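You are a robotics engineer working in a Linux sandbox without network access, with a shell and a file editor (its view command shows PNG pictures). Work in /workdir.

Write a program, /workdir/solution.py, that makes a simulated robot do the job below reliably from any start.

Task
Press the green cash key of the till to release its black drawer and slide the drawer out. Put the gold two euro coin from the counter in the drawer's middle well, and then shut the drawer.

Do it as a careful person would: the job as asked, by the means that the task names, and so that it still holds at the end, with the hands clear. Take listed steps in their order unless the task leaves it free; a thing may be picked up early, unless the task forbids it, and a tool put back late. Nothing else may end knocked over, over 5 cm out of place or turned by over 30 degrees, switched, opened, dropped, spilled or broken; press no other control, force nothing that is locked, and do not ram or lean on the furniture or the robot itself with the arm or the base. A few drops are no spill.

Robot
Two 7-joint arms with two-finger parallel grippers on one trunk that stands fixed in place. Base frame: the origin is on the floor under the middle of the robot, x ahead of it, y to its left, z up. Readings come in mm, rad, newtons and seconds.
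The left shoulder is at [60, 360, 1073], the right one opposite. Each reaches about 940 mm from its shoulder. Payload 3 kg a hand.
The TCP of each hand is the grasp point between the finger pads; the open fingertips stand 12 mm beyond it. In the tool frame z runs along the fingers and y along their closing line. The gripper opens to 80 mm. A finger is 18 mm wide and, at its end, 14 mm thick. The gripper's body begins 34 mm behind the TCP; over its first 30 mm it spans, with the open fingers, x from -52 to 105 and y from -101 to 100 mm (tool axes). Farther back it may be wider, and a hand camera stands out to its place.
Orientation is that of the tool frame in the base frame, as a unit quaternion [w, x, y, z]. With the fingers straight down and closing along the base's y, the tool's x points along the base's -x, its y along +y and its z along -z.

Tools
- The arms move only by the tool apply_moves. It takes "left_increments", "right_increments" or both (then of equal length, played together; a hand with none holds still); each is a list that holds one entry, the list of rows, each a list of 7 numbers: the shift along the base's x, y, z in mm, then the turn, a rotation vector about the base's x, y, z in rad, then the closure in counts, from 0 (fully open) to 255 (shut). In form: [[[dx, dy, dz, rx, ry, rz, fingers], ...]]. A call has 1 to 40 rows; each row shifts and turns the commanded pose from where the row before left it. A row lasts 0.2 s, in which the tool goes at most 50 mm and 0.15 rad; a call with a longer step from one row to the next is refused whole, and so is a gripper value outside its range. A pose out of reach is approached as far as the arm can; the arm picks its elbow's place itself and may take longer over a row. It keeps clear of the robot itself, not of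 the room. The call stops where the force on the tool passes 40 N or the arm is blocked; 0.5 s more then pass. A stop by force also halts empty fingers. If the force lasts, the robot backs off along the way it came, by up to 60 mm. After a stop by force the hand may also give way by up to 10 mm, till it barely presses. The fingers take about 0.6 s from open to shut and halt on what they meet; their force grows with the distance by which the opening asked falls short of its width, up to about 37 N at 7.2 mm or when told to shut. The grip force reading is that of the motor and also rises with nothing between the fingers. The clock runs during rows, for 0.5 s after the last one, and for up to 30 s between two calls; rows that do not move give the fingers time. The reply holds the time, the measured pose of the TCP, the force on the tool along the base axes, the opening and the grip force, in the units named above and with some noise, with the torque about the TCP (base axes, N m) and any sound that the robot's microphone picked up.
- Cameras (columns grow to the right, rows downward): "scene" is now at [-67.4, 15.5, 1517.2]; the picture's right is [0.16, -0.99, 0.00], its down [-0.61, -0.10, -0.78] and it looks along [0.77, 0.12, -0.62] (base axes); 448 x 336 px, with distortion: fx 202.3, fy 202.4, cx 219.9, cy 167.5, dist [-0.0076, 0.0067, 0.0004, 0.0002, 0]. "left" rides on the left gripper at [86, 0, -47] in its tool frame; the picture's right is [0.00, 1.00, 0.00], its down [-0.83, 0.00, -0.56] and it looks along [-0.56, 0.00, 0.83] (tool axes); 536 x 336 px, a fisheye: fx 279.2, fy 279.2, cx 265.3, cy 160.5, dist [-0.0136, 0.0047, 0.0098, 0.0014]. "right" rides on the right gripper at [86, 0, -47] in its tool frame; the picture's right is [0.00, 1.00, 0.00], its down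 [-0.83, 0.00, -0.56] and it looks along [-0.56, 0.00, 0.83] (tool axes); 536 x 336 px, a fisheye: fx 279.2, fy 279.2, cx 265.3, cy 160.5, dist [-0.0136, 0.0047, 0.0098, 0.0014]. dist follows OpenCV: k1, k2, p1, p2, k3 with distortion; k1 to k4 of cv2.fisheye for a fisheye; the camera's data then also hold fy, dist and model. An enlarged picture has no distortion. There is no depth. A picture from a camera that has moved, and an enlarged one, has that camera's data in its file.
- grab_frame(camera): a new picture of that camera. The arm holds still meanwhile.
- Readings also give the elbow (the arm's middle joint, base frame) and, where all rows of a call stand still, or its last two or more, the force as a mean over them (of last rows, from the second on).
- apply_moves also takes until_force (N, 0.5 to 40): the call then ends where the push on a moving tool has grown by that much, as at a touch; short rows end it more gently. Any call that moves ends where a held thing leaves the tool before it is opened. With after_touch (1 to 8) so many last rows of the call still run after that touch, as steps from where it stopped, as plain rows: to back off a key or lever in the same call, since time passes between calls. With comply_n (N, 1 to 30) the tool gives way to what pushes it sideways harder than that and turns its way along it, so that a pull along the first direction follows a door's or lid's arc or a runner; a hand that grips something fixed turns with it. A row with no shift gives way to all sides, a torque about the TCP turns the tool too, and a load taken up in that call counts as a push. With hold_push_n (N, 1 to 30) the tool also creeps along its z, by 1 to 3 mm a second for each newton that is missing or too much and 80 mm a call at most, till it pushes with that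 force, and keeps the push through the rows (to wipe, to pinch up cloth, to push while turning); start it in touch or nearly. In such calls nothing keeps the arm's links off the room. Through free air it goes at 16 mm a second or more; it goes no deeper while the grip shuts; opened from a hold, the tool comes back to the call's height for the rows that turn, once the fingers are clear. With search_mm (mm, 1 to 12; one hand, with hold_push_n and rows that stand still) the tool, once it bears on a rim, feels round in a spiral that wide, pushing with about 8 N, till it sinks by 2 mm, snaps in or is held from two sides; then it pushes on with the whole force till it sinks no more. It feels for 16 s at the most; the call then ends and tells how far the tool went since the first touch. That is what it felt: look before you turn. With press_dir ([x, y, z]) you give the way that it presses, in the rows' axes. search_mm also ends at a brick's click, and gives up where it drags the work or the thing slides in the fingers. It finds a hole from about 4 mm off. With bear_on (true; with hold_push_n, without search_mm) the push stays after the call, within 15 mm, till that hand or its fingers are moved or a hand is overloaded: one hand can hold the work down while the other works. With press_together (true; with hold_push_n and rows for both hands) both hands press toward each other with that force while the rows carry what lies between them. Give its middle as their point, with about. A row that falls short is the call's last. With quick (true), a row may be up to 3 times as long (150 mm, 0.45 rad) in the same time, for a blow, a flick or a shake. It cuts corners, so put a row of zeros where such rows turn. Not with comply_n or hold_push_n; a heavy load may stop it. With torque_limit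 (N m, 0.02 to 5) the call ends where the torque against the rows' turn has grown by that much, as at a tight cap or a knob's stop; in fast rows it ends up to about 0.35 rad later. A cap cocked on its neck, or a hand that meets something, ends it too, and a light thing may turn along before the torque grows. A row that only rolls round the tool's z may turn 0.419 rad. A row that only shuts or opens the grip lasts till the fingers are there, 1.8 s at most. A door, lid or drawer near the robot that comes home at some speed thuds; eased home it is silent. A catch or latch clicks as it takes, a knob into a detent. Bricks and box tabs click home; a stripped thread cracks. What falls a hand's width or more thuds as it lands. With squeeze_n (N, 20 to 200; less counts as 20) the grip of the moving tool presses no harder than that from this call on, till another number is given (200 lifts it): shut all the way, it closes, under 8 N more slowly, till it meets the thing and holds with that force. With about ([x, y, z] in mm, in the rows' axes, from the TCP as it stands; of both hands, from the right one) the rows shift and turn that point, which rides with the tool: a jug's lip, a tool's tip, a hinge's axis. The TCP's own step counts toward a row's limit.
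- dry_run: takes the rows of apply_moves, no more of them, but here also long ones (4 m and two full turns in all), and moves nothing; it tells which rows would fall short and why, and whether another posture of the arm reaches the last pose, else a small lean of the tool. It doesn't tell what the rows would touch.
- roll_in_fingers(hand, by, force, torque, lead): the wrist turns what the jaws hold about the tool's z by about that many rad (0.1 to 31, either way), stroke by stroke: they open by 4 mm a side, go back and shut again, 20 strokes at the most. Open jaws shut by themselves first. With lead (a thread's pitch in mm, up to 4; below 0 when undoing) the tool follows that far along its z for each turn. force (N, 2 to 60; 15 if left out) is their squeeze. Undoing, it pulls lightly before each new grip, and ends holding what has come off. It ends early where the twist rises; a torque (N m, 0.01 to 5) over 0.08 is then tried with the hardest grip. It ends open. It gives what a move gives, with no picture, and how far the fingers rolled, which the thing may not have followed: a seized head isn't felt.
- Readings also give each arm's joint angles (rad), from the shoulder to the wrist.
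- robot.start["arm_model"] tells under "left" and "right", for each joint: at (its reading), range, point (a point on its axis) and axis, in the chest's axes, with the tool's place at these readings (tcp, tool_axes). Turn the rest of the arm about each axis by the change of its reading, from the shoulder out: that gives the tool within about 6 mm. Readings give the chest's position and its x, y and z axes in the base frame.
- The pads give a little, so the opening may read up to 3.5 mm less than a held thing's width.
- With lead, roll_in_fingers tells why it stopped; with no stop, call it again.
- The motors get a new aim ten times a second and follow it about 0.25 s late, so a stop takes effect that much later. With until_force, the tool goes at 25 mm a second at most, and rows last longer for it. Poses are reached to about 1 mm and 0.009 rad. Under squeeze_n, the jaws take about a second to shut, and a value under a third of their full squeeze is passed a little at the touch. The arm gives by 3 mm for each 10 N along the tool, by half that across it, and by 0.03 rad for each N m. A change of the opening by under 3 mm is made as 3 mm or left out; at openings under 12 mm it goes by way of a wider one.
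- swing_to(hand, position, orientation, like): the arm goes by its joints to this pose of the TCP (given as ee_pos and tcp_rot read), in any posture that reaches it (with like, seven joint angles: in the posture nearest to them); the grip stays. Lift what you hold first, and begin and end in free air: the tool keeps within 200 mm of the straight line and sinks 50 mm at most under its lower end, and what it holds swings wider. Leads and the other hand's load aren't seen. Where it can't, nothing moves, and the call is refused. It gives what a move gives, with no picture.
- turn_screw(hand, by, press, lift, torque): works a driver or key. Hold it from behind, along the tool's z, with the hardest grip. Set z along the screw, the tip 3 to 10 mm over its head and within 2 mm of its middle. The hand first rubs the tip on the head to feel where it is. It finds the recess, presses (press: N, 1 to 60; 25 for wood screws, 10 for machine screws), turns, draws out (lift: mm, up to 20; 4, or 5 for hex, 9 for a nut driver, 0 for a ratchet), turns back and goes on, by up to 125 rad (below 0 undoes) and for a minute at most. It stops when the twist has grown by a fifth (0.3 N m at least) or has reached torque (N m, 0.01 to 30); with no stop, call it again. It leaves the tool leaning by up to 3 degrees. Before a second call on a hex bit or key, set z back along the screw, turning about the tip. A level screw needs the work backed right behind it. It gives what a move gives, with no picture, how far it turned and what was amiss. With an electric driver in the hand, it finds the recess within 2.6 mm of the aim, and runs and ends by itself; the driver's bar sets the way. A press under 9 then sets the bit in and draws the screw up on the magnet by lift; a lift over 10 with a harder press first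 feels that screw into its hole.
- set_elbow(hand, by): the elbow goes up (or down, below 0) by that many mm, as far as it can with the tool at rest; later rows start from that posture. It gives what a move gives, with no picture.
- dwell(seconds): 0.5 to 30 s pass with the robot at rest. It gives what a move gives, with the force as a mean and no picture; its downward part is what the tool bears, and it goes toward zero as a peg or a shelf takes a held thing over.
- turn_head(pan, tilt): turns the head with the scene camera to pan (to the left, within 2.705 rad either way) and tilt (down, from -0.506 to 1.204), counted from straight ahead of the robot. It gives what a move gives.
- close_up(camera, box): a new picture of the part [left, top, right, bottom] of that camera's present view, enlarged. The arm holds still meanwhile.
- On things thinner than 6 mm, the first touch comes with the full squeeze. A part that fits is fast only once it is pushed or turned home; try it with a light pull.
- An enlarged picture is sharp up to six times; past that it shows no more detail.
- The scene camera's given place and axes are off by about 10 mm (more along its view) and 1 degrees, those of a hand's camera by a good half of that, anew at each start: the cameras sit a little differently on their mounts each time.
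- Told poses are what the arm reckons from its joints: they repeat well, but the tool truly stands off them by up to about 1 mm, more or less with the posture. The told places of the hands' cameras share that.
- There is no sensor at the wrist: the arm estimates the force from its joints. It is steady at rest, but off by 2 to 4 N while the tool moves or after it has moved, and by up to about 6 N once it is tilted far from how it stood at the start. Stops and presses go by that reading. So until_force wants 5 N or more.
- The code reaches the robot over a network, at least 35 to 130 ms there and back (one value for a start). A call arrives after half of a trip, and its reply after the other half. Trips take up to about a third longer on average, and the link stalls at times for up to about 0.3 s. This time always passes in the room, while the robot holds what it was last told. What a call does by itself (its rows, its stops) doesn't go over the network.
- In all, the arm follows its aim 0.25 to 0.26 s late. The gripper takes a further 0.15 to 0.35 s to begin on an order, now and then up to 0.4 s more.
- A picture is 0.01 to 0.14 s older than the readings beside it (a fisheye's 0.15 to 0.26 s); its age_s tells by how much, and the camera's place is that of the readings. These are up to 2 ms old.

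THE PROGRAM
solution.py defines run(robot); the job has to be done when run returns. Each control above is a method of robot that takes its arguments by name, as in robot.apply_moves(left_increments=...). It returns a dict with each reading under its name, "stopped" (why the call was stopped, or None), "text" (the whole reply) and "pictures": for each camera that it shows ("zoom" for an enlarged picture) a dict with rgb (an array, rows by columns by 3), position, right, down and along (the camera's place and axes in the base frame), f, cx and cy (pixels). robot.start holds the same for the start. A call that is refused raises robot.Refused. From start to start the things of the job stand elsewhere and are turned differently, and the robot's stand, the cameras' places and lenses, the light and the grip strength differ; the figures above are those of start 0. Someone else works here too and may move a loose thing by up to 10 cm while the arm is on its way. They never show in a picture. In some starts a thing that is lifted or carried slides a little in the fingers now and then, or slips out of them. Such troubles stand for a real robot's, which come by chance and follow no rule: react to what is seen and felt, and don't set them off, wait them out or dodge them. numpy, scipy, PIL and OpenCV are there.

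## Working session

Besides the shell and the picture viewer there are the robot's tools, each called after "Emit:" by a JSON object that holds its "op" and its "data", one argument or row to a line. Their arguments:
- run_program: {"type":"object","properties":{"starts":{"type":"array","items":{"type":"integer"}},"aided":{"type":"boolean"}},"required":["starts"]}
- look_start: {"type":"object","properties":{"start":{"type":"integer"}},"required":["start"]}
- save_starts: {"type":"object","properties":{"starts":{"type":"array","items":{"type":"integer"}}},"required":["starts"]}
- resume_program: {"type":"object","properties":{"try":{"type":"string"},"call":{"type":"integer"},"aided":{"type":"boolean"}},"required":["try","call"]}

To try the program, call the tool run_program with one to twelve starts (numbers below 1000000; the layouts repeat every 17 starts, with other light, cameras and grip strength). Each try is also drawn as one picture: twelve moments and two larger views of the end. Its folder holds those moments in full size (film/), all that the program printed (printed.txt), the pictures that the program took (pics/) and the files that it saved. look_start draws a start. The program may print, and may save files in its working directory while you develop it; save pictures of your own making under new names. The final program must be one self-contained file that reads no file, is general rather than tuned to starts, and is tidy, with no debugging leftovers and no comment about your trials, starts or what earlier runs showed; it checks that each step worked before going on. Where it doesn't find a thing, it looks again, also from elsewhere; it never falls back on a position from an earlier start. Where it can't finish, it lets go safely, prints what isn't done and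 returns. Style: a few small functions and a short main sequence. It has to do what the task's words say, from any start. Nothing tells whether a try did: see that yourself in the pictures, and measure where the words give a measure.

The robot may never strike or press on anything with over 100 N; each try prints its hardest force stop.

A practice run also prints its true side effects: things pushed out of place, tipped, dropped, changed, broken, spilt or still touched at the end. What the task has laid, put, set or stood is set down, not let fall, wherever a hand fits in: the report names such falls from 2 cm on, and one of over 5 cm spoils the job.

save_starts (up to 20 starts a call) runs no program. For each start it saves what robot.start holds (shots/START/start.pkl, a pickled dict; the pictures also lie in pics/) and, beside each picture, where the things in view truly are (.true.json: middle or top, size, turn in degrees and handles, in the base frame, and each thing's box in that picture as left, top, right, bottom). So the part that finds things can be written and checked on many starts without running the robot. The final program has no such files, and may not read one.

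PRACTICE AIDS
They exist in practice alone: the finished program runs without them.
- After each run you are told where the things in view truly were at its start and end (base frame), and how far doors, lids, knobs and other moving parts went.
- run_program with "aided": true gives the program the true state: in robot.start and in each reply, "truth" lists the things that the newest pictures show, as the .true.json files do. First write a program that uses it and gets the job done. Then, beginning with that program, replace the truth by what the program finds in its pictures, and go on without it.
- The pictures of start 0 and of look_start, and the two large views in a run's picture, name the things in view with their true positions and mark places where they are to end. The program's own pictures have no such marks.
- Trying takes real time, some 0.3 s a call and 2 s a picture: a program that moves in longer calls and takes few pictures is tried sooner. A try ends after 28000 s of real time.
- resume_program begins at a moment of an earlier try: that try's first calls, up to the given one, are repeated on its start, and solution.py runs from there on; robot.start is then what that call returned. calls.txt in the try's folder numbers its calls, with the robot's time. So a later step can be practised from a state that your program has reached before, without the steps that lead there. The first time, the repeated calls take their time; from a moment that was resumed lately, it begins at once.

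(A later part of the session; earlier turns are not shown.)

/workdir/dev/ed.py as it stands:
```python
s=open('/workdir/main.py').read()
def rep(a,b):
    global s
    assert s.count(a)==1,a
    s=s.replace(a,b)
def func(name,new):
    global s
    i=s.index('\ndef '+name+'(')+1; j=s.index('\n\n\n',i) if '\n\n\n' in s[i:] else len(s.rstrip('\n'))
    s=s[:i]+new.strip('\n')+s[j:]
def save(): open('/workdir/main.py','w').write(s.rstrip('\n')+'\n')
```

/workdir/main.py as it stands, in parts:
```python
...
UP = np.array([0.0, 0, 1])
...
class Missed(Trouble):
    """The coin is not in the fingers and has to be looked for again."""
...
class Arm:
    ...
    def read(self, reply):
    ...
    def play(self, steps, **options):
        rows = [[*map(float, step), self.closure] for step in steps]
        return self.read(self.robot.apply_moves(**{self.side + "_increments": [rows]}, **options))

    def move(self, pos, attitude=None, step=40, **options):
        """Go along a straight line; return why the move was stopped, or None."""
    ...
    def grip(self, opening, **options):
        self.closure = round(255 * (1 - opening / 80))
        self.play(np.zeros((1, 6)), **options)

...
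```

```bash
cd /workdir && cat main.py
```

```text
"""Open the till with its cash key, put the two euro coin in the middle well, shut the drawer.

Lengths are in mm. The till's frame has its origin on the counter under the middle of the shut
drawer's front; x runs into the till, y to its left and z up. A tool attitude is given as
(heading, tilt from straight down, roll), where roll pi puts the hand camera on the far side.
"""
import itertools

import cv2
import numpy as np
from scipy import ndimage
from scipy.optimize import least_squares
from scipy.signal import fftconvolve, find_peaks
from scipy.spatial.transform import Rotation as Rot

# The till's shape. The coloured keys run green, blue, yellow, red from the front.
KEYS = np.array([[98.0 + 40 * i, -116, 144] for i in range(4)])
KEY_HUES = [(140, 40), (220, 25), (48, 16), (0, 18)]
KEY_SIZE, KEY_TOP = 28, 148
TAB_DEPTH, TAB_Z = 18, 66
FRONT_TOP, FRONT_HALF = 94, 160
WELL, WELL_HALF = np.array([64.0, 0, 14]), 46
TAB_PULL, FULL_PULL = 100, 212
COIN_RADIUS, COIN_THICK = 12.9, 2.2

# The robot's shape.
SHOULDERS = {"left": np.array([60.0, 360, 1073]), "right": np.array([60.0, -360, 1073])}
TIP, FINGER_HALF = 12, 9
HAND_OUTLINE = np.array([[x, side * y, 0] for x, y in ((110, 25), (35, 105), (-55, 105)) for side in (1, -1)])
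REACH = 935
UP = np.array([0.0, 0, 1])

# Where the hand looks from: (back, aside, above, tilt, roll) from the cash key, and (x, y) on the counter.
KEY_VIEWS = [(190, 0, 190, 0.3, 0), (70, 60, 130, 0.6, 1.6), (60, 0, 170, 0.85, 2.7), (20, 0, 85, 0.85, np.pi),
             (110, 0, 130, 1.0, np.pi), (60, 40, 110, 0.7, 2.1), (120, 70, 140, 0.45, 1.0), (150, 0, 150, 0.3, 0.3)]
COUNTER_VIEWS = [(-400, 0), (-280, 0), (-400, 150), (-280, 150), (-400, -120)]


class Trouble(Exception):
    """A step did not work."""


class Missed(Trouble):
    """The coin is not in the fingers and has to be looked for again."""


class Till:
    """The till's place in the base frame and how far its drawer stands out."""

    def __init__(self, pose):
        self.pose, self.yaw, self.out = np.array(pose), pose[3], 0.0
        self.turn = Rot.from_euler("z", self.yaw)

    @property
    def wide_open(self):
        return self.out > FULL_PULL - 12

    def at(self, point):
        return self.pose[:3] + self.turn.apply(point)

    def local(self, point):
        return (point - self.pose[:3]) @ self.turn.as_matrix()

    def covers(self, points, margin=0):
        """Which points lie, seen from above, within the outline of the till and its drawer."""
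        x, y, _ = np.moveaxis(self.local(points), -1, 0)
        return (x > -self.out - margin) & (np.abs(y) < FRONT_HALF + margin)


class Arm:
    """One arm with its hand camera."""

    def __init__(self, robot, side):
        self.robot, self.side, self.sign = robot, side, 1 if side == "left" else -1
        self.attitude, self.mount = np.zeros(3), np.zeros(6)
        self.closure, self.has_coin = 0, False
        self.read(robot.start)

    def read(self, reply):
        self.pos = np.array(reply[self.side + "_ee_pos"], float)
        self.rot = Rot.from_quat(np.roll(reply[self.side + "_tcp_rot"], -1))
        self.width = reply[self.side + "_gripper_width"]
        self.clicked = "click" in str(reply.get("heard"))
        if self.has_coin and self.width < COIN_RADIUS:
            self.has_coin = False
            raise Missed("the coin slipped out of the fingers")
        return reply["stopped"]

    def rotation(self, attitude):
        heading, tilt, roll = attitude
        return Rot.from_euler("ZYZ", [heading, np.pi - tilt, self.sign * roll])

    def bearing(self, point):
        x, y, _ = point - SHOULDERS[self.side]
        return np.arctan2(y, x)

    def distance(self, point):
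        return np.linalg.norm((point - SHOULDERS[self.side])[:2])

    def play(self, steps, **options):
        rows = [[*map(float, step), self.closure] for step in steps]
        return self.read(self.robot.apply_moves(**{self.side + "_increments": [rows]}, **options))

    def move(self, pos, attitude=None, step=40, **options):
        """Go along a straight line; return why the move was stopped, or None."""
        begin = self.attitude
        change = np.zeros(3) if attitude is None else attitude - begin
        slack = (self.rotation(begin).inv() * self.rot).as_rotvec()
        shift, turn = pos - self.pos, np.abs(change).sum() + np.linalg.norm(slack)
        count = int(min(40, 1 + max(np.linalg.norm(shift) / step, turn / 0.14)))
        parts = np.linspace(0, 1, count + 1)
        path = [self.rotation(begin + t * change) * Rot.from_rotvec((1 - t) * slack) for t in parts]
        self.attitude = begin + change
        return self.play([[*shift / count, *(b * a.inv()).as_rotvec()]
                          for a, b in zip(path, path[1:])], **options)

    def go(self, pos, attitude=None, step=40):
        """Move through free air and make sure of arriving."""
        stopped = self.move(pos, attitude, step)
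        if stopped or np.linalg.norm(self.pos - pos) > 12:
            raise Trouble(f"the {self.side} hand fell short: {stopped or 'out of reach'}")

    def feel(self, pos, force):
        """Creep toward pos; tell whether something was met with that force."""
        return bool(self.move(pos, step=2, until_force=force))

    def lower(self, pos):
        """Go slowly where something may be in the way; tell whether the way was free."""
        return not self.move(pos, step=5, until_force=10) and np.linalg.norm(self.pos - pos) < 6

    def grip(self, opening, **options):
        self.closure = round(255 * (1 - opening / 80))
        self.play(np.zeros((1, 6)), **options)

    def raise_elbow(self):
        """Lift the elbow, and with it the wrist of a near-level hand, away from the counter."""
        self.read(self.robot.set_elbow(hand=self.side, by=80))

    def snap(self):
        self.play(np.zeros((1, 6)))
        return self.robot.grab_frame(camera=self.side)["pictures"][self.side]

    def look(self):
        return remount(self.snap(), self.mount)


# ---------------------------------------------------------------- seeing

def axes(pic):
    return np.array([pic["right"], pic["down"], pic["along"]])


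def remount(pic, mount):
    """The picture with its camera shifted and turned on its mount."""
    right, down, along = Rot.from_rotvec(mount[3:]).as_matrix() @ axes(pic)
    position = pic["position"] + mount[:3] @ axes(pic)
    return dict(pic, position=position, right=right, down=down, along=along)


def project(pic, points):
    """Pixels of base-frame points in a fisheye or an enlarged picture."""
    x, y, z = np.moveaxis((points - pic["position"]) @ axes(pic).T, -1, 0)
    if pic.get("model") == "fisheye":
        radius = np.hypot(x, y) + 1e-9
        angle = np.arctan2(radius, z)
        scale = angle * np.polyval([*pic["dist"][::-1], 1], angle ** 2) / radius
    else:
        scale = 1 / z
    return np.stack([pic["cx"] + pic["f"] * x * scale,
                     pic["cy"] + pic.get("fy", pic["f"]) * y * scale], -1)


def plan_view(pic, centre, half, yaw=0.0, cell=1.0):
    """The level plane round centre seen from above: colours, where they are known, and places."""
    ticks = np.arange(-half, half + cell / 2, cell)
    grid = np.stack(np.meshgrid(ticks, ticks, [0], indexing="ij"), -1)[:, :, 0]
    places = centre + grid @ Rot.from_euler("z", yaw).as_matrix().T
    pixels = project(pic, places).astype(np.float32)
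    seen = ((pixels >= 1) & (pixels <= np.array(pic["rgb"].shape[1::-1]) - 2)).all(-1)
    rgb = cv2.remap(pic["rgb"].astype(np.float32) / 255, pixels, None, cv2.INTER_LINEAR)
    return rgb, seen, places


def coloured(rgb, hue, spread, saturation):
    h, s, v = cv2.split(cv2.cvtColor(cv2.GaussianBlur(rgb, (0, 0), 0.8), cv2.COLOR_RGB2HSV))
    return (np.abs((h - hue + 180) % 360 - 180) < spread) & (s > saturation) & (v > 0.1)


def wooden(rgb):
    """Where a view that shows mostly counter shows its bare wood, in shade or glare too."""
    warmth = cv2.GaussianBlur(rgb[..., 0] - rgb[..., 2], (0, 0), 1.0)
    return warmth > 0.45 * np.median(warmth)


def key_blobs(rgb, seen, places, hue):
    """The middles of the key-sized patches of one colour."""
    labels, count = ndimage.label(ndimage.binary_fill_holes(coloured(rgb, *hue, 0.35)))
    cell = np.linalg.norm(places[0, 1] - places[0, 0])
    sizes = np.bincount(labels.ravel()) * (cell / KEY_SIZE) ** 2
    cut = set(labels[~seen])
    return [places[labels == i].mean(0) for i in range(1, count + 1)
            if 0.25 < sizes[i] < 4 and i not in cut]


def find_keys(pic, centre, half):
    """The pixels of the four coloured keys and the till's pose that they suggest, or None."""
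    view = plan_view(pic, centre, half, cell=half / 250)
    greens, blues, yellows, reds = (key_blobs(*view, hue) for hue in KEY_HUES)
    length, best, found = np.linalg.norm(KEYS[3] - KEYS[0]), 0.06, None
    for green, red in itertools.product(greens, reds):
        span = np.linalg.norm(red - green)
        if not 0.6 < span / length < 1.6:
            continue
        for blue, yellow in itertools.product(blues, yellows):
            row = np.array([green, blue, yellow, red])
            misfit = np.abs(row - np.linspace(green, red, 4)).max() / span
            if misfit < best:
                yaw = np.arctan2(*(red - green)[1::-1])
                key = pic["position"] + (green - pic["position"]) * length / span
                origin = key - Rot.from_euler("z", yaw).apply(KEYS[0])
                best, found = misfit, (project(pic, row), Till([*origin, yaw]))
    return found


def fit_till(sightings, till):
    """The till's pose and the camera's mounting error that explain all sightings of the keys."""
    def misses(x):
        keys = Till(x[:4]).at(KEYS)
        pixels = [project(remount(pic, x[4:]), keys) - seen for pic, seen in sightings]
        return np.r_[np.ravel(pixels) / 0.5, x[4:] / [6, 6, 10, 0.01, 0.01, 0.01]]

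    fit = least_squares(misses, np.r_[till.pose, np.zeros(6)], loss="soft_l1", x_scale="jac")
    return Till(fit.x[:4]), fit.x[4:], np.sqrt(np.mean(fit.fun ** 2))


def disc_scores(rgb):
    """For each cell of a plan view, how clearly a coin's rim runs round it on plain ground."""
    r, g, b = cv2.split(np.log(cv2.GaussianBlur(rgb, (0, 0), 1.0) + 0.03))
    dx, dy = np.gradient(np.dstack([g, 5 * (r - g), 2 * (g - b)]), axis=(0, 1))
    edges = ((dx + 1j * dy) ** 2).sum(-1) / ((dx ** 2 + dy ** 2).sum(-1) + 0.04 ** 2)
    x, y = np.mgrid[-26:27, -26:27]
    rim = np.exp(-((np.hypot(x, y) - COIN_RADIUS) / 1.2) ** 2)
    ground = np.abs(np.hypot(x, y) - 22) < 4
    along_rim = fftconvolve(edges, rim / rim.sum() * np.exp(-2j * np.arctan2(y, x)), "same").real
    return along_rim - 0.8 * fftconvolve(np.abs(edges), ground / ground.sum(), "same")


def find_coin(pic, centre, half, wanted=None):
    """The foot of the coin on the level plane within half of centre, or None."""
    rgb, seen, places = plan_view(pic, centre + COIN_THICK * UP, half + 30)
    scores = disc_scores(rgb) * ndimage.minimum_filter(seen, 33)
    scores *= np.abs(places - centre).max(-1) <= half
    if wanted:
        scores *= wanted(rgb, places)
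    best = np.unravel_index(scores.argmax(), scores.shape)
    return places[best] - COIN_THICK * UP if scores[best] > 0.3 else None


def drawer_out(pic, till):
    """How far the drawer stands out, from where the wood gives way to its black front, or None."""
    rgb, seen, places = plan_view(pic, till.at([-110, 100, FRONT_TOP]), 150, till.yaw)
    beside_tab = slice(115, 186)
    warmth = np.median(rgb[:, beside_tab] @ [1, 0, -0.8], axis=1)
    edge = np.convolve(warmth, np.r_[-np.ones(6), np.ones(6)] / 6, "same")
    edge *= ndimage.minimum_filter(seen[:, beside_tab].all(1), 15, mode="constant")
    rows, _ = find_peaks(edge, height=max(0.08, 0.55 * edge.max()), distance=16)
    return -till.local(places[rows[-1], 150])[0] if len(rows) else None


# ---------------------------------------------------------------- the till

def overviews(robot):
    """Pictures of the room ahead, each with the spot at about key height that it is aimed at."""
    for pan, tilt in itertools.product((0, 0.3, -0.3, 0.6, -0.6), (0.5, 0.7)):
        robot.turn_head(pan=pan, tilt=tilt)
        yield robot.close_up(camera="scene", box=[150, 112, 298, 223])["pictures"]["zoom"]
        if pan == 0:
            for side in SHOULDERS:
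                yield robot.grab_frame(camera=side)["pictures"][side]


def spot_till(robot):
    """The till's rough place, from its row of coloured keys."""
    for pic in overviews(robot):
        reach = (1000 - pic["position"][2]) / pic["along"][2]
        found = find_keys(pic, pic["position"] + reach * pic["along"], 450)
        if found:
            return found[1]
    raise Trouble("the till was not found")


def survey(arm, till):
    """Measure the till and calibrate the hand camera from four views of the keys."""
    sightings = []
    for back, aside, above, tilt, roll in KEY_VIEWS:
        key = till.at(KEYS[0])
        heading = arm.bearing(key)
        offset = Rot.from_euler("z", heading).apply([-back, arm.sign * aside, above])
        arm.move(key + offset, [heading, tilt, roll])
        pic = arm.snap()
        found = find_keys(pic, till.at(KEYS.mean(0)), 200)
        if found:
            sightings.append((pic, found[0]))
            till, arm.mount, misfit = fit_till(sightings, found[1])
            if len(sightings) >= 4 and misfit < 3:
                return till
    raise Trouble("the till could not be measured")


def choose_arm(arms, till):
    """The arm on the cash key's side if it reaches, and its measure of the till; the other makes room."""
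    left, right = arms
    for arm, idle in ((right, left), (left, right)):
        if arm.distance(till.at(KEYS[0])) < REACH + 60:
            idle.move(SHOULDERS[idle.side] + [400, idle.sign * 60, 260], [0, 0, 0])
            till = survey(arm, till)
            if arm.distance(till.at(KEYS[0])) < REACH:
                return arm, till
    raise Trouble("the cash key is out of reach")


def feel_counter(arm, till):
    """Correct the till's height by touching the counter in front of it."""
    attitude = [till.yaw, 0.7, np.pi]
    touch = till.at([-70, 0, 0]) - arm.rotation(attitude).apply([-FINGER_HALF, 0, TIP])
    arm.grip(0)
    arm.go(touch + 200 * UP, attitude)
    arm.go(touch + 14 * UP, step=30)
    if not arm.feel(touch - 12 * UP, 7) or abs(arm.pos[2] - touch[2]) > 8:
        raise Trouble("the counter is not where it was seen")
    till.pose[2] += arm.pos[2] - touch[2]
    arm.go(touch + 200 * UP)


def press_cash_key(arm, till):
    """Press the green key with the lowest edge of the shut fingertips till it clicks."""
    key = till.at([*KEYS[0, :2], KEY_TOP])
    attitude = [arm.bearing(key), np.interp(arm.distance(key), [880, 940], [0.8, 1.0]), np.pi]
    touch = key - arm.rotation(attitude).apply([-FINGER_HALF, 0, TIP])
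    above = touch + till.turn.apply([-20, 0, 60])
    arm.grip(0)
    arm.go(above, attitude)
    for force in (8, 16, 30):
        arm.go(touch + 12 * UP, step=20)
        arm.feel(touch - (8 + force / 2) * UP, force)
        if arm.clicked:
            return arm.go(above)
    raise Trouble("the cash key did not click")


def pull_tab(arm, till):
    """Pinch the drawer's tab aslant, which wedges it between the pads, and draw it part way."""
    def before_front(gap, lift=0):
        return till.at([-till.out - gap, 0, TAB_Z + 4 + lift])

    arm.go(before_front(55, 130), [till.yaw, np.radians(66), np.radians(135)])
    arm.grip(45)
    arm.go(before_front(50, 70))
    arm.raise_elbow()
    arm.go(before_front(36), step=15)
    for opening in (34, 0):
        arm.feel(before_front(19), 6)
        arm.grip(opening)
    pulled = arm.pos + till.turn.apply([till.out - TAB_PULL, 0, 0])
    if arm.width > 15 and not arm.feel(arm.pos + till.turn.apply([-16, 0, 0]), 30):
        arm.move(pulled, step=8)
    arm.grip(45)
    arm.go(arm.pos + till.turn.apply([-22, 0, 10]), step=15)
    arm.go(arm.pos + 100 * UP)


def hook_drawer(arm, till):
    """Reach behind the front of the part-open drawer and slide it out."""
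    arm.grip(0)
    arm.go(till.at([32 - till.out, 0, FRONT_TOP + 50]), [till.yaw, 0.25, np.pi])
    arm.go(till.at([32 - till.out, 0, FRONT_TOP - 3]), step=15)
    arm.move(till.at([20 - FULL_PULL, 0, FRONT_TOP - 3]), step=8)
    arm.go(arm.pos + till.turn.apply([15, 0, 55]), step=20)


def push_drawer(arm, till, out, force=None):
    """Push the drawer's front, beside the tab, in to out; with a force, go on and press it home."""
    attitude = [till.yaw, 0.6, np.pi]
    edge = arm.rotation(attitude).apply([FINGER_HALF, 0, TIP])

    def on_front(distance):
        return till.at([-distance, arm.sign * 78, 65]) - edge

    arm.grip(0)
    arm.go(on_front(till.out + 25) + 105 * UP, attitude)
    arm.go(on_front(till.out + 25), step=25)
    arm.move(on_front(out), step=9)
    if force:
        arm.feel(on_front(-12), force)
    arm.go(arm.pos + till.turn.apply([-35, 0, 0]), step=20)
    arm.go(arm.pos + 105 * UP)


def measure_drawer(arm, till, expected):
    """Look straight down on the drawer's front and note how far it stands out."""
    for aside, next_guess in zip((20, 60, -20, 40, 0, 80), 2 * [0, TAB_PULL, FULL_PULL]):
        arm.move(till.at([-30 - expected, aside, 215]), [till.yaw, 0.55, np.pi])
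        out = drawer_out(arm.look(), till)
        if out is not None and abs(out - expected) < 25:
            till.out = out if out > 5 else 0.0
            return
        expected = next_guess if out is None else np.clip(out, 0, FULL_PULL)
    raise Trouble("the drawer's front is not in sight")


def open_drawer(arm, till):
    """Release the drawer if it is shut, and slide it all the way out."""
    for _ in range(8):
        if till.wide_open:
            return
        if till.out == 0:
            press_cash_key(arm, till)
        if till.out < TAB_PULL - 15:
            pull_tab(arm, till)
            measure_drawer(arm, till, TAB_PULL)
        else:
            hook_drawer(arm, till)
            measure_drawer(arm, till, FULL_PULL)
    raise Trouble("the drawer does not come out")


def shut_drawer(arm, till):
    for force in (10, 20, 30):
        push_drawer(arm, till, 30, force)
        measure_drawer(arm, till, 0)
        if till.out == 0:
            return
    raise Trouble("the drawer does not stay shut")


# ---------------------------------------------------------------- the coin

def coin_in_well(arm, till):
    well = till.at(WELL - [till.out, 0, 0])
    for height, tilt in ((160, 0.3), (190, 0.55)):
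        arm.go(well + height * UP, [till.yaw, tilt, np.pi])
        if find_coin(arm.look(), well, WELL_HALF) is not None:
            return True
    return False


def look_at_counter(arm, till, x, y):
    arm.move(till.at([x - 30, y, 220]), [till.yaw, 0.45, np.pi])
    return arm.look()


def search_counter(arm, till, shift):
    """The coin's place on the counter and the picture that shows it, or None twice."""
    def gold_or_glaring(rgb, places):
        shiny = coloured(rgb, 45, 25, 0.2) | (rgb[..., 1] > 0.8)
        return (ndimage.uniform_filter(shiny.astype(float), 17) > 0.6) & ~till.covers(places)

    for x, y in COUNTER_VIEWS:
        pic = look_at_counter(arm, till, x, y + shift)
        coin = find_coin(pic, till.at([x, y, 0]), 200, gold_or_glaring)
        if coin is not None:
            return coin, pic
    return None, None


def bare_spot(arm, till):
    """The most open spot of the counter well before the drawer's way."""
    x = -FULL_PULL - 170
    rgb, seen, places = plan_view(look_at_counter(arm, till, x, 0), till.at([x, 0, 0]), 70, till.yaw)
    room = ndimage.distance_transform_edt(np.pad(wooden(rgb) & seen, 1))[1:-1, 1:-1]
    return places[np.unravel_index(room.argmax(), room.shape)]


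def free_attitude(arm, till, coin, pic, best_roll):
    """An upright attitude with the hand clear of the drawer and bare counter under the fingers."""
    rgb, _, places = plan_view(pic, coin, 60)
    clutter = (places - coin)[~wooden(rgb)]
    clutter = clutter[np.linalg.norm(clutter, axis=1) > COIN_RADIUS + 4]
    best, choice = np.inf, None
    for roll in np.radians(np.arange(-15, 226, 15)):
        rotation = arm.rotation([till.yaw, 0, roll])
        x, y, _ = (clutter @ rotation.as_matrix()).T
        under_fingers = (np.abs(x) < 16) & (np.abs(y) < 52)
        before_camera = (x > 0) & (x < 45) & (np.abs(y) < 15)
        cost = under_fingers.sum() + 0.2 * before_camera.sum() + 20 * abs(roll - best_roll)
        if cost < best and not till.covers(coin + rotation.apply(HAND_OUTLINE), TAB_DEPTH + 4).any():
            best, choice = cost, [till.yaw, 0, roll]
    return choice


def coin_below(arm, coin, heights):
    """The coin's place as seen from the first of these heights above it that shows it."""
    for height in heights:
        if not arm.lower(coin + height * UP):
            raise Missed("something is in the way to the coin")
        seen = find_coin(arm.look(), coin, 14)
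        if seen is not None:
            return seen
    raise Missed("the coin is no longer where it was seen")


def pick_coin(arm, coin, attitude):
    """Pinch the coin by its rim, with the fingertips on the counter, and lift it."""
    arm.grip(42)
    arm.go(coin + 190 * UP, attitude)
    coin = coin_below(arm, coin, (110, 150))
    coin = coin_below(arm, coin, (40, 110))
    if arm.lower(coin + (TIP + 8) * UP):
        arm.feel(coin + (TIP - 8) * UP, 6)
    if abs(arm.pos[2] - coin[2] - TIP) > 5:
        raise Missed("the fingers did not get down to the counter")
    arm.grip(0)
    if abs(arm.width + 1.5 - 2 * COIN_RADIUS) > 2.5:
        arm.grip(42)
        raise Missed("the fingers did not close on the coin")
    arm.has_coin = True
    arm.go(arm.pos + 38 * UP, step=8)


def carry_over_front(arm, till, spot):
    """Carry the coin low to the drawer's middle line, then over its front to above spot."""
    x, _, low = till.local(arm.pos)
    high = FRONT_TOP + TIP + 12
    arm.go(till.at([min(x, -till.out - 135), 0, low]), step=25)
    arm.go(till.at([-till.out - 135, 0, low]), [till.yaw, 0, np.pi], step=25)
    arm.go(till.at([-till.out - 40, 0, high]), step=25)
    arm.go(till.at([*till.local(spot)[:2], high]), step=25)


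def lay_coin(arm, spot):
    """Go down till the fingertips stand on spot, and only then let the coin go."""
    arm.go(spot + 50 * UP, step=20)
    if arm.lower(spot + (TIP + 8) * UP):
        for force in (6, 10):
            arm.feel(spot + (TIP - 8) * UP, force)
            if arm.pos[2] - spot[2] < TIP + 4:
                arm.has_coin = False
                return arm.grip(36)
    raise Trouble("the coin cannot be set down")


def make_room(arm, till):
    """Push the drawer part way in, or else home, to uncover the counter before it."""
    if till.wide_open:
        push_drawer(arm, till, TAB_PULL)
        measure_drawer(arm, till, TAB_PULL)
    elif till.out:
        shut_drawer(arm, till)


def move_coin(arm, till, coin, attitude):
    """Lay the coin in the well or, while that is not laid open, out of the drawer's way."""
    spot = till.at(WELL + [6 - till.out, 0, 0]) if till.wide_open else bare_spot(arm, till)
    try:
        pick_coin(arm, coin, attitude)
        if till.wide_open:
            carry_over_front(arm, till, spot)
        lay_coin(arm, spot)
        laid = True
    except Missed as miss:
        print(f"Looking again: {miss}.")
        laid = False
    arm.go(arm.pos + max(0, FRONT_TOP + 40 - till.local(arm.pos)[2]) * UP, step=20)
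    return laid


def stow_coin(arm, till):
    """Bring the coin into the middle well, looking for it anew whenever it gets away."""
    for shift, roll in 4 * [(0, np.pi), (40, np.pi), (-40, np.pi / 2)]:
        coin, pic = search_counter(arm, till, shift)
        attitude = None if coin is None else free_attitude(arm, till, coin, pic, roll)
        if attitude is None:
            make_room(arm, till)
            continue
        if move_coin(arm, till, coin, attitude):
            open_drawer(arm, till)
        if till.wide_open and coin_in_well(arm, till):
            return
    raise Trouble("the coin was not found or could not be held")


def withdraw(arm):
    """Set down a held coin, let go, and take the hand back and up."""
    if arm.has_coin:
        arm.has_coin = False
        arm.feel(arm.pos - 150 * UP, 6)
    if arm.closure == 255 and arm.width > 3:
        arm.grip(arm.width + 12)
    arm.move(arm.pos - arm.rot.apply([0, 0, 60]), step=20)
    arm.move(arm.pos + 80 * UP)


def run(robot):
    arms = [Arm(robot, side) for side in SHOULDERS]
    to_do = {"open the drawer": open_drawer, "put the coin in the middle well": stow_coin,
             "shut the drawer": shut_drawer}
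    arm = None
    try:
        arm, till = choose_arm(arms, spot_till(robot))
        feel_counter(arm, till)
        for name, step in list(to_do.items()):
            step(arm, till)
            del to_do[name]
        print("Done: the coin lies in the middle well and the drawer is shut.")
    except (Trouble, robot.Refused) as trouble:
        print(f"Not done: {', '.join(to_do)} ({trouble}).")
    if arm:
        withdraw(arm)
```

```bash
cd /workdir && ls; ls tries 2>/dev/null | tail -15; cat dev/lg.sh; cat dev/trace.py
```

```text
data
dev
dev_list.py
main.py
pics
runs
shots
solution.py
start0
#!/bin/bash
# lg.sh RUN FROM_TIME TO_TIME
awk -v a=$2 -v b=$3 '/ n=/{t=$1} t>=a && t<=b' runs/$1/log.txt | sed -e 's/ G [0-9.-]* M \[[^]]*\]//' -e 's/  */ /g' -e "s/{'until_force': \([0-9]*\)}/uf\1/" -e 's/ (right hand)//' -e 's/ ([0-9.]*s)$//' | cut -c1-${4:-190}


# ---- development tracing (appended to main.py, not part of the final program)
import time as _time
def _log(*a):
    with open('log.txt', 'a') as f: print(*a, file=f)
np.set_printoptions(precision=1, suppress=True, linewidth=200)
_T = [None]
_play = Arm.play
def _p(self, steps, **o):
    _r = self.read
    box = {}
    def rd(r): box['r'] = r; return _r(r)
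    self.read = rd
    try: s = _play(self, steps, **o)
    finally: del self.read
    r = box['r']
    _log(f"  {r['time']:6.1f} {self.side[0]} n={len(steps)}", _T[0].local(self.pos) if _T[0] else self.pos, 'w', self.width, 'F', r[self.side + '_force'], o or '', r.get('heard') or '', (s or '').replace('the force on the tool changed by as much as was asked', 'touch').split(';')[0][:90], 'G', r[self.side + '_gripper_force'], 'M', np.array(r[self.side + '_moment']), 'q', np.array(r[self.side + '_joint angles']), 'el', np.round(r[self.side + '_elbow']))
    return s
Arm.play = _p
def _fmt(r):
    if isinstance(r, Till): _T[0] = r; return f'Till(key={r.at(KEYS[0])} tab={r.at([-10, 0, 66])} yaw={r.yaw:.4f})'
    if isinstance(r, dict): return 'pic'
    if isinstance(r, list): return str(np.round(r, 2).tolist())
    if isinstance(r, float): return f'{r:.2f}'
    if isinstance(r, tuple): return ' '.join(_fmt(x) for x in r)
    if isinstance(r, np.ndarray): return str(np.round(r, 3 if r.shape == (6,) else 1).tolist())
    return str(r)
def _wrap(n):
    f = globals()[n]
    def g(*a, **k):
        if not n.startswith(('find', 'fit', 'drawer_out')): _log('>', n)
        t = _time.process_time()
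        try: r = f(*a, **k)
        except Exception as e: _log('!', n, repr(e)); raise
        if r is not None or n.startswith('find'): _log('=', n, _fmt(r), f'({_time.process_time() - t:.1f}s)')
        return r
    globals()[n] = g
import types as _ty
for _n, _f in list(globals().items()):
    if isinstance(_f, _ty.FunctionType) and _n[0] != '_' and _n not in ('axes', 'remount', 'project', 'plan_view', 'coloured', 'wooden', 'key_blobs', 'least_squares', 'run', 'disc_scores', 'fftconvolve', 'find_peaks', 'look_at_counter'): _wrap(_n)

_re = Arm.raise_elbow
def _raise(self):
    _r = self.read
    def rd(r): _log('  elbow', r['text'][:0], r['stopped'], np.array(r[self.side + '_joint angles']), np.round(r[self.side + '_elbow']), _T[0].local(np.array(r[self.side + '_ee_pos']))); return _r(r)
    self.read = rd
    try: _re(self)
    finally: del self.read
Arm.raise_elbow = _raise
import pickle as _pk, inspect as _insp
_look, _n = Arm.look, [0]
def _lk(self):
    pic = _look(self); _n[0] += 1
    _pk.dump(dict(pic=dict(pic), truth=None, till=_T[0].pose.copy(), out=_T[0].out, tcp=self.pos.copy(), att=self.attitude.copy(), who=_insp.stack()[1].function), open(f'd{_n[0]:02d}.pkl', 'wb'))
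    return pic
Arm.look = _lk
_ds = disc_scores
def disc_scores(rgb):
    s = _ds(rgb); _log('  best disc', round(float(s[30:-30, 30:-30].max()), 2), f'd{_n[0]:02d}'); return s
```

```bash
cd /workdir && ls runs | tail -12; grep -n "did not close" runs/016_start115/log.txt; grep -n -B32 -A22 "did not close" runs/016_start115/log.txt | sed -e 's/ G [0-9.-]* M \[[^]]*\].*//' -e 's/  */ /g' | cut -c1-170
```

```text
015_start3
015_start4
016_start112
016_start113
016_start114
016_start115
016_start116
016_start117
016_start118
016_start119
016_start120
016_start128
98:! pick_coin Missed('the fingers did not close on the coin')
66- 74.2 r n=3 [-241. 20.9 215.9] w 0.0 F [0.2, 0.5, -1.1] 
67- 75.0 r n=1 [-241.3 20.6 215.4] w 0.0 F [1.6, 1.1, 0.6] 
68-= drawer_out 215.00 (0.0s)
69-> stow_coin
70-> search_counter
71- 76.8 r n=5 [-429.9 -0.8 219. ] w 0.0 F [1.4, 0.5, 2.0] 
72- 77.6 r n=1 [-430.1 -0.6 219.7] w 0.0 F [0.1, -0.4, 0.2] 
73- best disc 0.72 d03
74-= find_coin [311.5, 18.0, 849.9] (0.1s)
75-= search_counter [311.5, 18.0, 849.9] pic (0.1s)
76-> free_attitude
77-= free_attitude [-0.08, 0.0, 3.14] (0.0s)
78-> move_coin
79-> pick_coin
80- 79.2 r n=1 [-430.1 -0.6 219.7] w 41.9 F [0.0, -0.4, 0.3] 
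81- 80.8 r n=4 [-422.4 -22.1 190.2] w 41.9 F [0.9, 0.1, 1.5] 
82-> coin_below
83- 84.8 r n=17 [-422.4 -22.8 110.1] w 41.9 F [0.0, -0.5, 1.3] {'until_force': 10} 
84- 85.6 r n=1 [-421.8 -22.9 110.2] w 41.9 F [0.1, -0.8, 1.7] 
85- best disc 0.74 d04
86-= find_coin [310.5, 17.0, 849.9] (0.0s)
87-= coin_below [310.5, 17.0, 849.9] (0.0s)
88-> coin_below
89- 89.4 r n=15 [-423.2 -24.2 39.3] w 41.9 F [0.3, 1.3, 0.6] {'until_force': 10} 
90- 90.2 r n=1 [-423.2 -24.3 39.6] w 41.9 F [0.1, 1.2, 0.3] 
91- best disc 0.59 d05
92-= find_coin [309.5, 17.0, 849.9] (0.0s)
93-= coin_below [309.5, 17.0, 849.9] (0.0s)
94- 91.8 r n=4 [-424.5 -23.8 19.2] w 41.9 F [1.6, 1.0, 1.7] {'until_force': 10} 
95- 93.7 r n=8 [-424.2 -23.7 12.4] w 41.9 F [0.3, 0.8, 1.3] {'until_force': 6} stopped in row 6 (right hand): touch
96- 95.1 r n=1 [-423.9 -23.7 14.5] w 0.0 F [0.9, -0.9, 6.5] 
97- 96.8 r n=1 [-423.9 -23.9 14.6] w 42.1 F [0.6, 0.3, 2.2] 
98:! pick_coin Missed('the fingers did not close on the coin')
99- 98.6 r n=6 [-424.6 -24.5 131.3] w 42.1 F [-0.4, 0.2, -0.7] 
100-= move_coin False (0.1s)
101-> coin_in_well
102- 100.6 r n=7 [-151. 0.4 174.6] w 42.1 F [-1.3, -1.3, -0.3] 
103- 101.4 r n=1 [-151.5 0.4 174.5] w 42.1 F [-1.0, -1.3, 0.0] 
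104- best disc -0.09 d06
105-= find_coin None (0.0s)
106- 102.8 r n=2 [-150.3 0.3 204.3] w 42.1 F [0.6, -0.6, 0.3] 
107- 103.6 r n=1 [-150.2 0.2 204.3] w 42.1 F [0.3, -0.7, 0.9] 
108- best disc -0.07 d07
109-= find_coin None (0.0s)
110-= coin_in_well False (0.0s)
111-> search_counter
112- 106.1 r n=8 [-430.8 39.5 220.3] w 42.1 F [0.3, 0.9, 0.9] 
113- 106.9 r n=1 [-430.7 39.6 220.1] w 42.1 F [0.5, 0.6, 0.7] 
114- best disc 0.86 d08
115-= find_coin [308.5, 17.0, 849.9] (0.1s)
116-= search_counter [308.5, 17.0, 849.9] pic (0.1s)
117-> free_attitude
118-= free_attitude [-0.08, 0.0, 3.14] (0.0s)
119-> move_coin
120-> pick_coin
```

```bash
cd /workdir && for d in runs/01[3-6]_*; do [ -f $d/log.txt ] || continue; echo $d; awk '/> pick_coin/{p=1} /carry_over|lay_coin|! pick_coin/{p=0} p&&/until_force.: 6/{print; getline; print}' $d/log.txt | sed -e 's/ M \[[^]]*\].*//' -e 's/  */ /g' -e 's/ (right hand)//' | cut -c1-130; done
```

```text
runs/013_start13
 91.5 r n=8 [-422.6 -23.2 12.2] w 42.4 F [1.5, 0.0, 1.2] {'until_force': 6} stopped in row 7: touch G 0.2
 93.2 r n=1 [-422.6 -23.1 12.2] w 24.1 F [1.5, 0.1, 0.7] G 31.0
runs/013_start6
 85.9 r n=8 [-422.2 -20.7 12.1] w 42.0 F [-0.4, 0.5, 1.4] {'until_force': 6} stopped in row 6: touch G 0.0
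 87.5 r n=1 [-422.2 -20.8 12.1] w 24.1 F [-0.5, 0.2, 1.1] G 32.2
runs/013_start8
 87.9 r n=9 [-420.9 -20.5 12.1] w 41.8 F [-0.3, 2.0, 1.6] {'until_force': 6} stopped in row 6: touch G 0.0
 89.6 r n=1 [-421. -20.5 12.1] w 24.1 F [-0.6, 1.8, 1.3] G 40.9
runs/013_start9
 88.8 r n=9 [-423.3 -24.3 12.2] w 42.4 F [-2.6, 0.3, 1.5] {'until_force': 6} stopped in row 7: touch G 0.1
 89.9 r n=1 [-423.3 -24.4 12.3] w 23.6 F [-2.5, 0.5, 1.3] G 41.3
runs/014_start1
 45.4 r n=9 [-420. -19.1 11.9] w 42.3 F [-1.0, 1.1, 1.0] {'until_force': 6} stopped in row 7: touch G 0.0
 47.3 r n=1 [-419.9 -19.5 12. ] w 24.0 F [-0.7, 1.5, 0.8] G 33.8
 145.7 r n=8 [-263. 33.1 12. ] w 41.7 F [0.6, 2.6, 0.4] {'until_force': 6} stopped in row 7: touch G 0.1
 147.4 r n=1 [-263.3 32.8 12.3] w 24.0 F [0.5, 2.9, 0.4] G 34.0
 195.8 r n=8 [-402.7 -13.3 12.3] w 42.0 F [2.4, 0.1, -0.4] {'until_force': 6} stopped in row 7: touch G 0.2
 197.5 r n=1 [-402.8 -13.3 12.3] w 24.0 F [2.3, -0.1, -0.6] G 34.1
runs/014_start2
 44.1 r n=8 [-423.1 -19.5 12.1] w 42.3 F [1.1, 1.5, 1.1] {'until_force': 6} stopped in row 6: touch G 0.1
 45.7 r n=1 [-422.9 -19.9 12.2] w 24.2 F [1.2, 1.5, 0.9] G 34.9
 185.7 r n=8 [-145.9 -38. 12.2] w 42.1 F [0.1, 1.4, 0.9] {'until_force': 6} stopped in row 7: touch G 0.0
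 187.1 r n=1 [-146. -38.1 12.3] w 24.1 F [0.0, 0.9, 0.5] G 35.5
 226.0 r n=9 [-355.9 -13.5 12.1] w 41.6 F [1.1, 0.7, -0.6] {'until_force': 6} stopped in row 8: touch G 0.1
 227.6 r n=1 [-355.8 -13.5 12.1] w 24.1 F [1.1, 0.8, -0.5] G 35.0
 308.3 r n=9 [-401. -11.1 12.4] w 41.9 F [0.8, 0.0, 1.1] {'until_force': 6} stopped in row 7: touch G 0.1
 309.5 r n=1 [-401. -11.1 12.3] w 23.7 F [0.7, 0.1, 1.1] G 34.9
runs/014_start3
 48.1 r n=9 [-423.1 -23.4 12.2] w 41.9 F [-1.0, -0.1, 0.1] {'until_force': 6} stopped in row 6: touch G 0.0
 49.9 r n=1 [-422.5 -23.3 12.3] w 24.2 F [-0.7, 1.8, -0.8] G 23.4
runs/014_start4
runs/014_start5
 44.5 r n=8 [-421.4 -19.6 11.8] w 42.2 F [0.2, -0.7, 1.1] {'until_force': 6} stopped in row 7: touch G 0.0
 45.6 r n=1 [-421.3 -19.6 11.8] w 24.1 F [0.6, -0.7, 0.9] G 26.2
 127.7 r n=8 [-408.7 150.8 12.3] w 41.8 F [1.4, 0.9, 1.4] {'until_force': 6} stopped in row 7: touch G 0.1
 129.4 r n=1 [-408.8 150.7 12.3] w 24.1 F [1.1, 0.7, 0.9] G 26.4
runs/015_start3
 45.8 r n=9 [-422.1 -22.2 12.2] w 41.9 F [-0.1, 2.9, 0.5] {'until_force': 6} stopped in row 6: touch G 0.1
 47.6 r n=1 [-422.2 -22.2 12.2] w 24.2 F [-0.3, 3.0, 0.6] G 23.8
 126.8 r n=9 [-352.8 62.5 12.9] w 42.4 F [0.5, 0.9, -1.2] {'until_force': 6} stopped in row 7: touch G 0.1
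 128.9 r n=1 [-352.8 62.5 13.1] w 24.3 F [-0.7, -0.2, -0.7] G 23.8
runs/015_start4
 46.0 r n=8 [-422.1 -22.9 12.2] w 42.5 F [-0.8, -0.4, 0.8] {'until_force': 6} stopped in row 7: touch G 0.4
 47.2 r n=1 [-422.1 -23. 12.3] w 24.1 F [-1.0, 0.1, 0.6] G 32.3
 121.7 r n=8 [-399.6 -73.9 12.1] w 42.5 F [-0.5, -0.8, 0.1] {'until_force': 6} stopped in row 6: touch G 0.0
 123.3 r n=1 [-399.7 -74. 12.1] w 24.1 F [-0.9, -0.5, 0.1] G 31.6
runs/016_start112
 94.3 r n=8 [-423. -18.8 12.2] w 42.2 F [-0.3, -2.4, 0.8] {'until_force': 6} stopped in row 7: touch G 0.0
 96.0 r n=1 [-423.1 -18.8 12.1] w 23.8 F [-0.3, -2.3, 0.1] G 36.2
runs/016_start113
 91.7 r n=8 [-420.6 -19.2 11.6] w 41.6 F [-0.1, -0.3, 0.5] {'until_force': 6} stopped in row 6: touch G 0.1
 93.5 r n=1 [-420.6 -19.2 11.6] w 23.7 F [-0.3, -0.2, 0.5] G 42.2
runs/016_start114
 91.1 r n=9 [-422.2 -21.5 12.3] w 42.4 F [-1.7, -0.8, -1.7] {'until_force': 6} stopped in row 8: touch G 0.0
 92.8 r n=1 [-422. -21.7 12.5] w 23.5 F [-1.5, -0.4, -1.9] G 41.0
runs/016_start115
 93.7 r n=8 [-424.2 -23.7 12.4] w 41.9 F [0.3, 0.8, 1.3] {'until_force': 6} stopped in row 6: touch G 0.1
 95.1 r n=1 [-423.9 -23.7 14.5] w 0.0 F [0.9, -0.9, 6.5] G 21.6
 122.1 r n=9 [-424.4 -23.8 12.6] w 42.1 F [0.9, 1.1, 1.3] {'until_force': 6} stopped in row 6: touch G 0.1
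 123.4 r n=1 [-424.2 -24.1 13. ] w 24.2 F [0.8, -0.7, 2.5] G 30.4
runs/016_start116
 90.3 r n=9 [-421.8 -23.3 12.1] w 42.0 F [0.0, 0.4, 1.7] {'until_force': 6} stopped in row 8: touch G 0.0
 92.0 r n=1 [-421.8 -23.4 12.1] w 24.0 F [-0.4, 0.6, 1.4] G 28.8
runs/016_start117
 93.5 r n=9 [-423.4 -23.5 12. ] w 41.8 F [0.3, -1.5, -1.6] {'until_force': 6} stopped in row 7: touch G 0.1
 94.7 r n=1 [-423.2 -24.2 12.9] w 24.2 F [-0.8, -0.5, -0.1] G 27.8
runs/016_start118
 123.8 r n=8 [-407.8 58. 12.5] w 42.4 F [0.6, 0.5, 2.7] {'until_force': 6} stopped in row 6: touch G 0.0
 125.5 r n=1 [-407.8 57.9 12.6] w 24.1 F [0.3, 0.3, 2.5] G 29.0
runs/016_start119
 89.8 r n=8 [-422.6 -20.5 12.4] w 41.8 F [-1.1, 0.3, 1.3] {'until_force': 6} stopped in row 6: touch G 0.0
 91.4 r n=1 [-422.6 -20.6 12.5] w 24.1 F [-1.0, 0.1, 0.5] G 28.4
runs/016_start120
 90.8 r n=9 [-420.6 -19.4 12.3] w 42.2 F [0.8, 0.0, 0.3] {'until_force': 6} stopped in row 7: touch G 0.0
 92.2 r n=1 [-420.8 -19.4 12.3] w 23.8 F [0.3, 0.5, 1.2] G 39.2
runs/016_start128
 92.2 r n=9 [-421.2 -20.4 12.6] w 42.2 F [0.0, -0.6, 0.7] {'until_force': 6} stopped in row 7: touch G 0.3
 93.7 r n=1 [-421.5 -20.3 12.6] w 24.3 F [-0.2, -0.2, 0.0] G 22.5
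```

```bash
cd /workdir && PYTHONPATH=dev python - <<'EOF'
from ed import *
rep('''    def grip(self, opening, **options):
        self.closure = round(255 * (1 - opening / 80))
        self.play(np.zeros((1, 6)), **options)
''','''    def grip(self, opening):
        self.closure = round(255 * max(0, 1 - opening / 80))
        self.play(np.zeros((1, 6)))
''')
rep('''    """Pinch the coin by its rim, with the fingertips on the counter, and lift it."""''',
    '''    """Pinch the coin by its rim, with the fingertips pressed lightly on the counter, and lift it."""''')
rep('''        raise Missed("the fingers did not get down to the counter")
    arm.grip(0)
''','''        raise Missed("the fingers did not get down to the counter")
    arm.move(arm.pos - 1.2 * UP)
    arm.grip(0)
''')
save()
EOF
cat main.py dev/trace.py > solution.py; python -m pyflakes main.py; awk 'length>110{print FILENAME": "FNR": "length}' main.py; python -c "import ast;ast.parse(open('solution.py').read())"
```

```text
main.py: 34: 111
main.py: 35: 116
python3.13: No module named pyflakes
```

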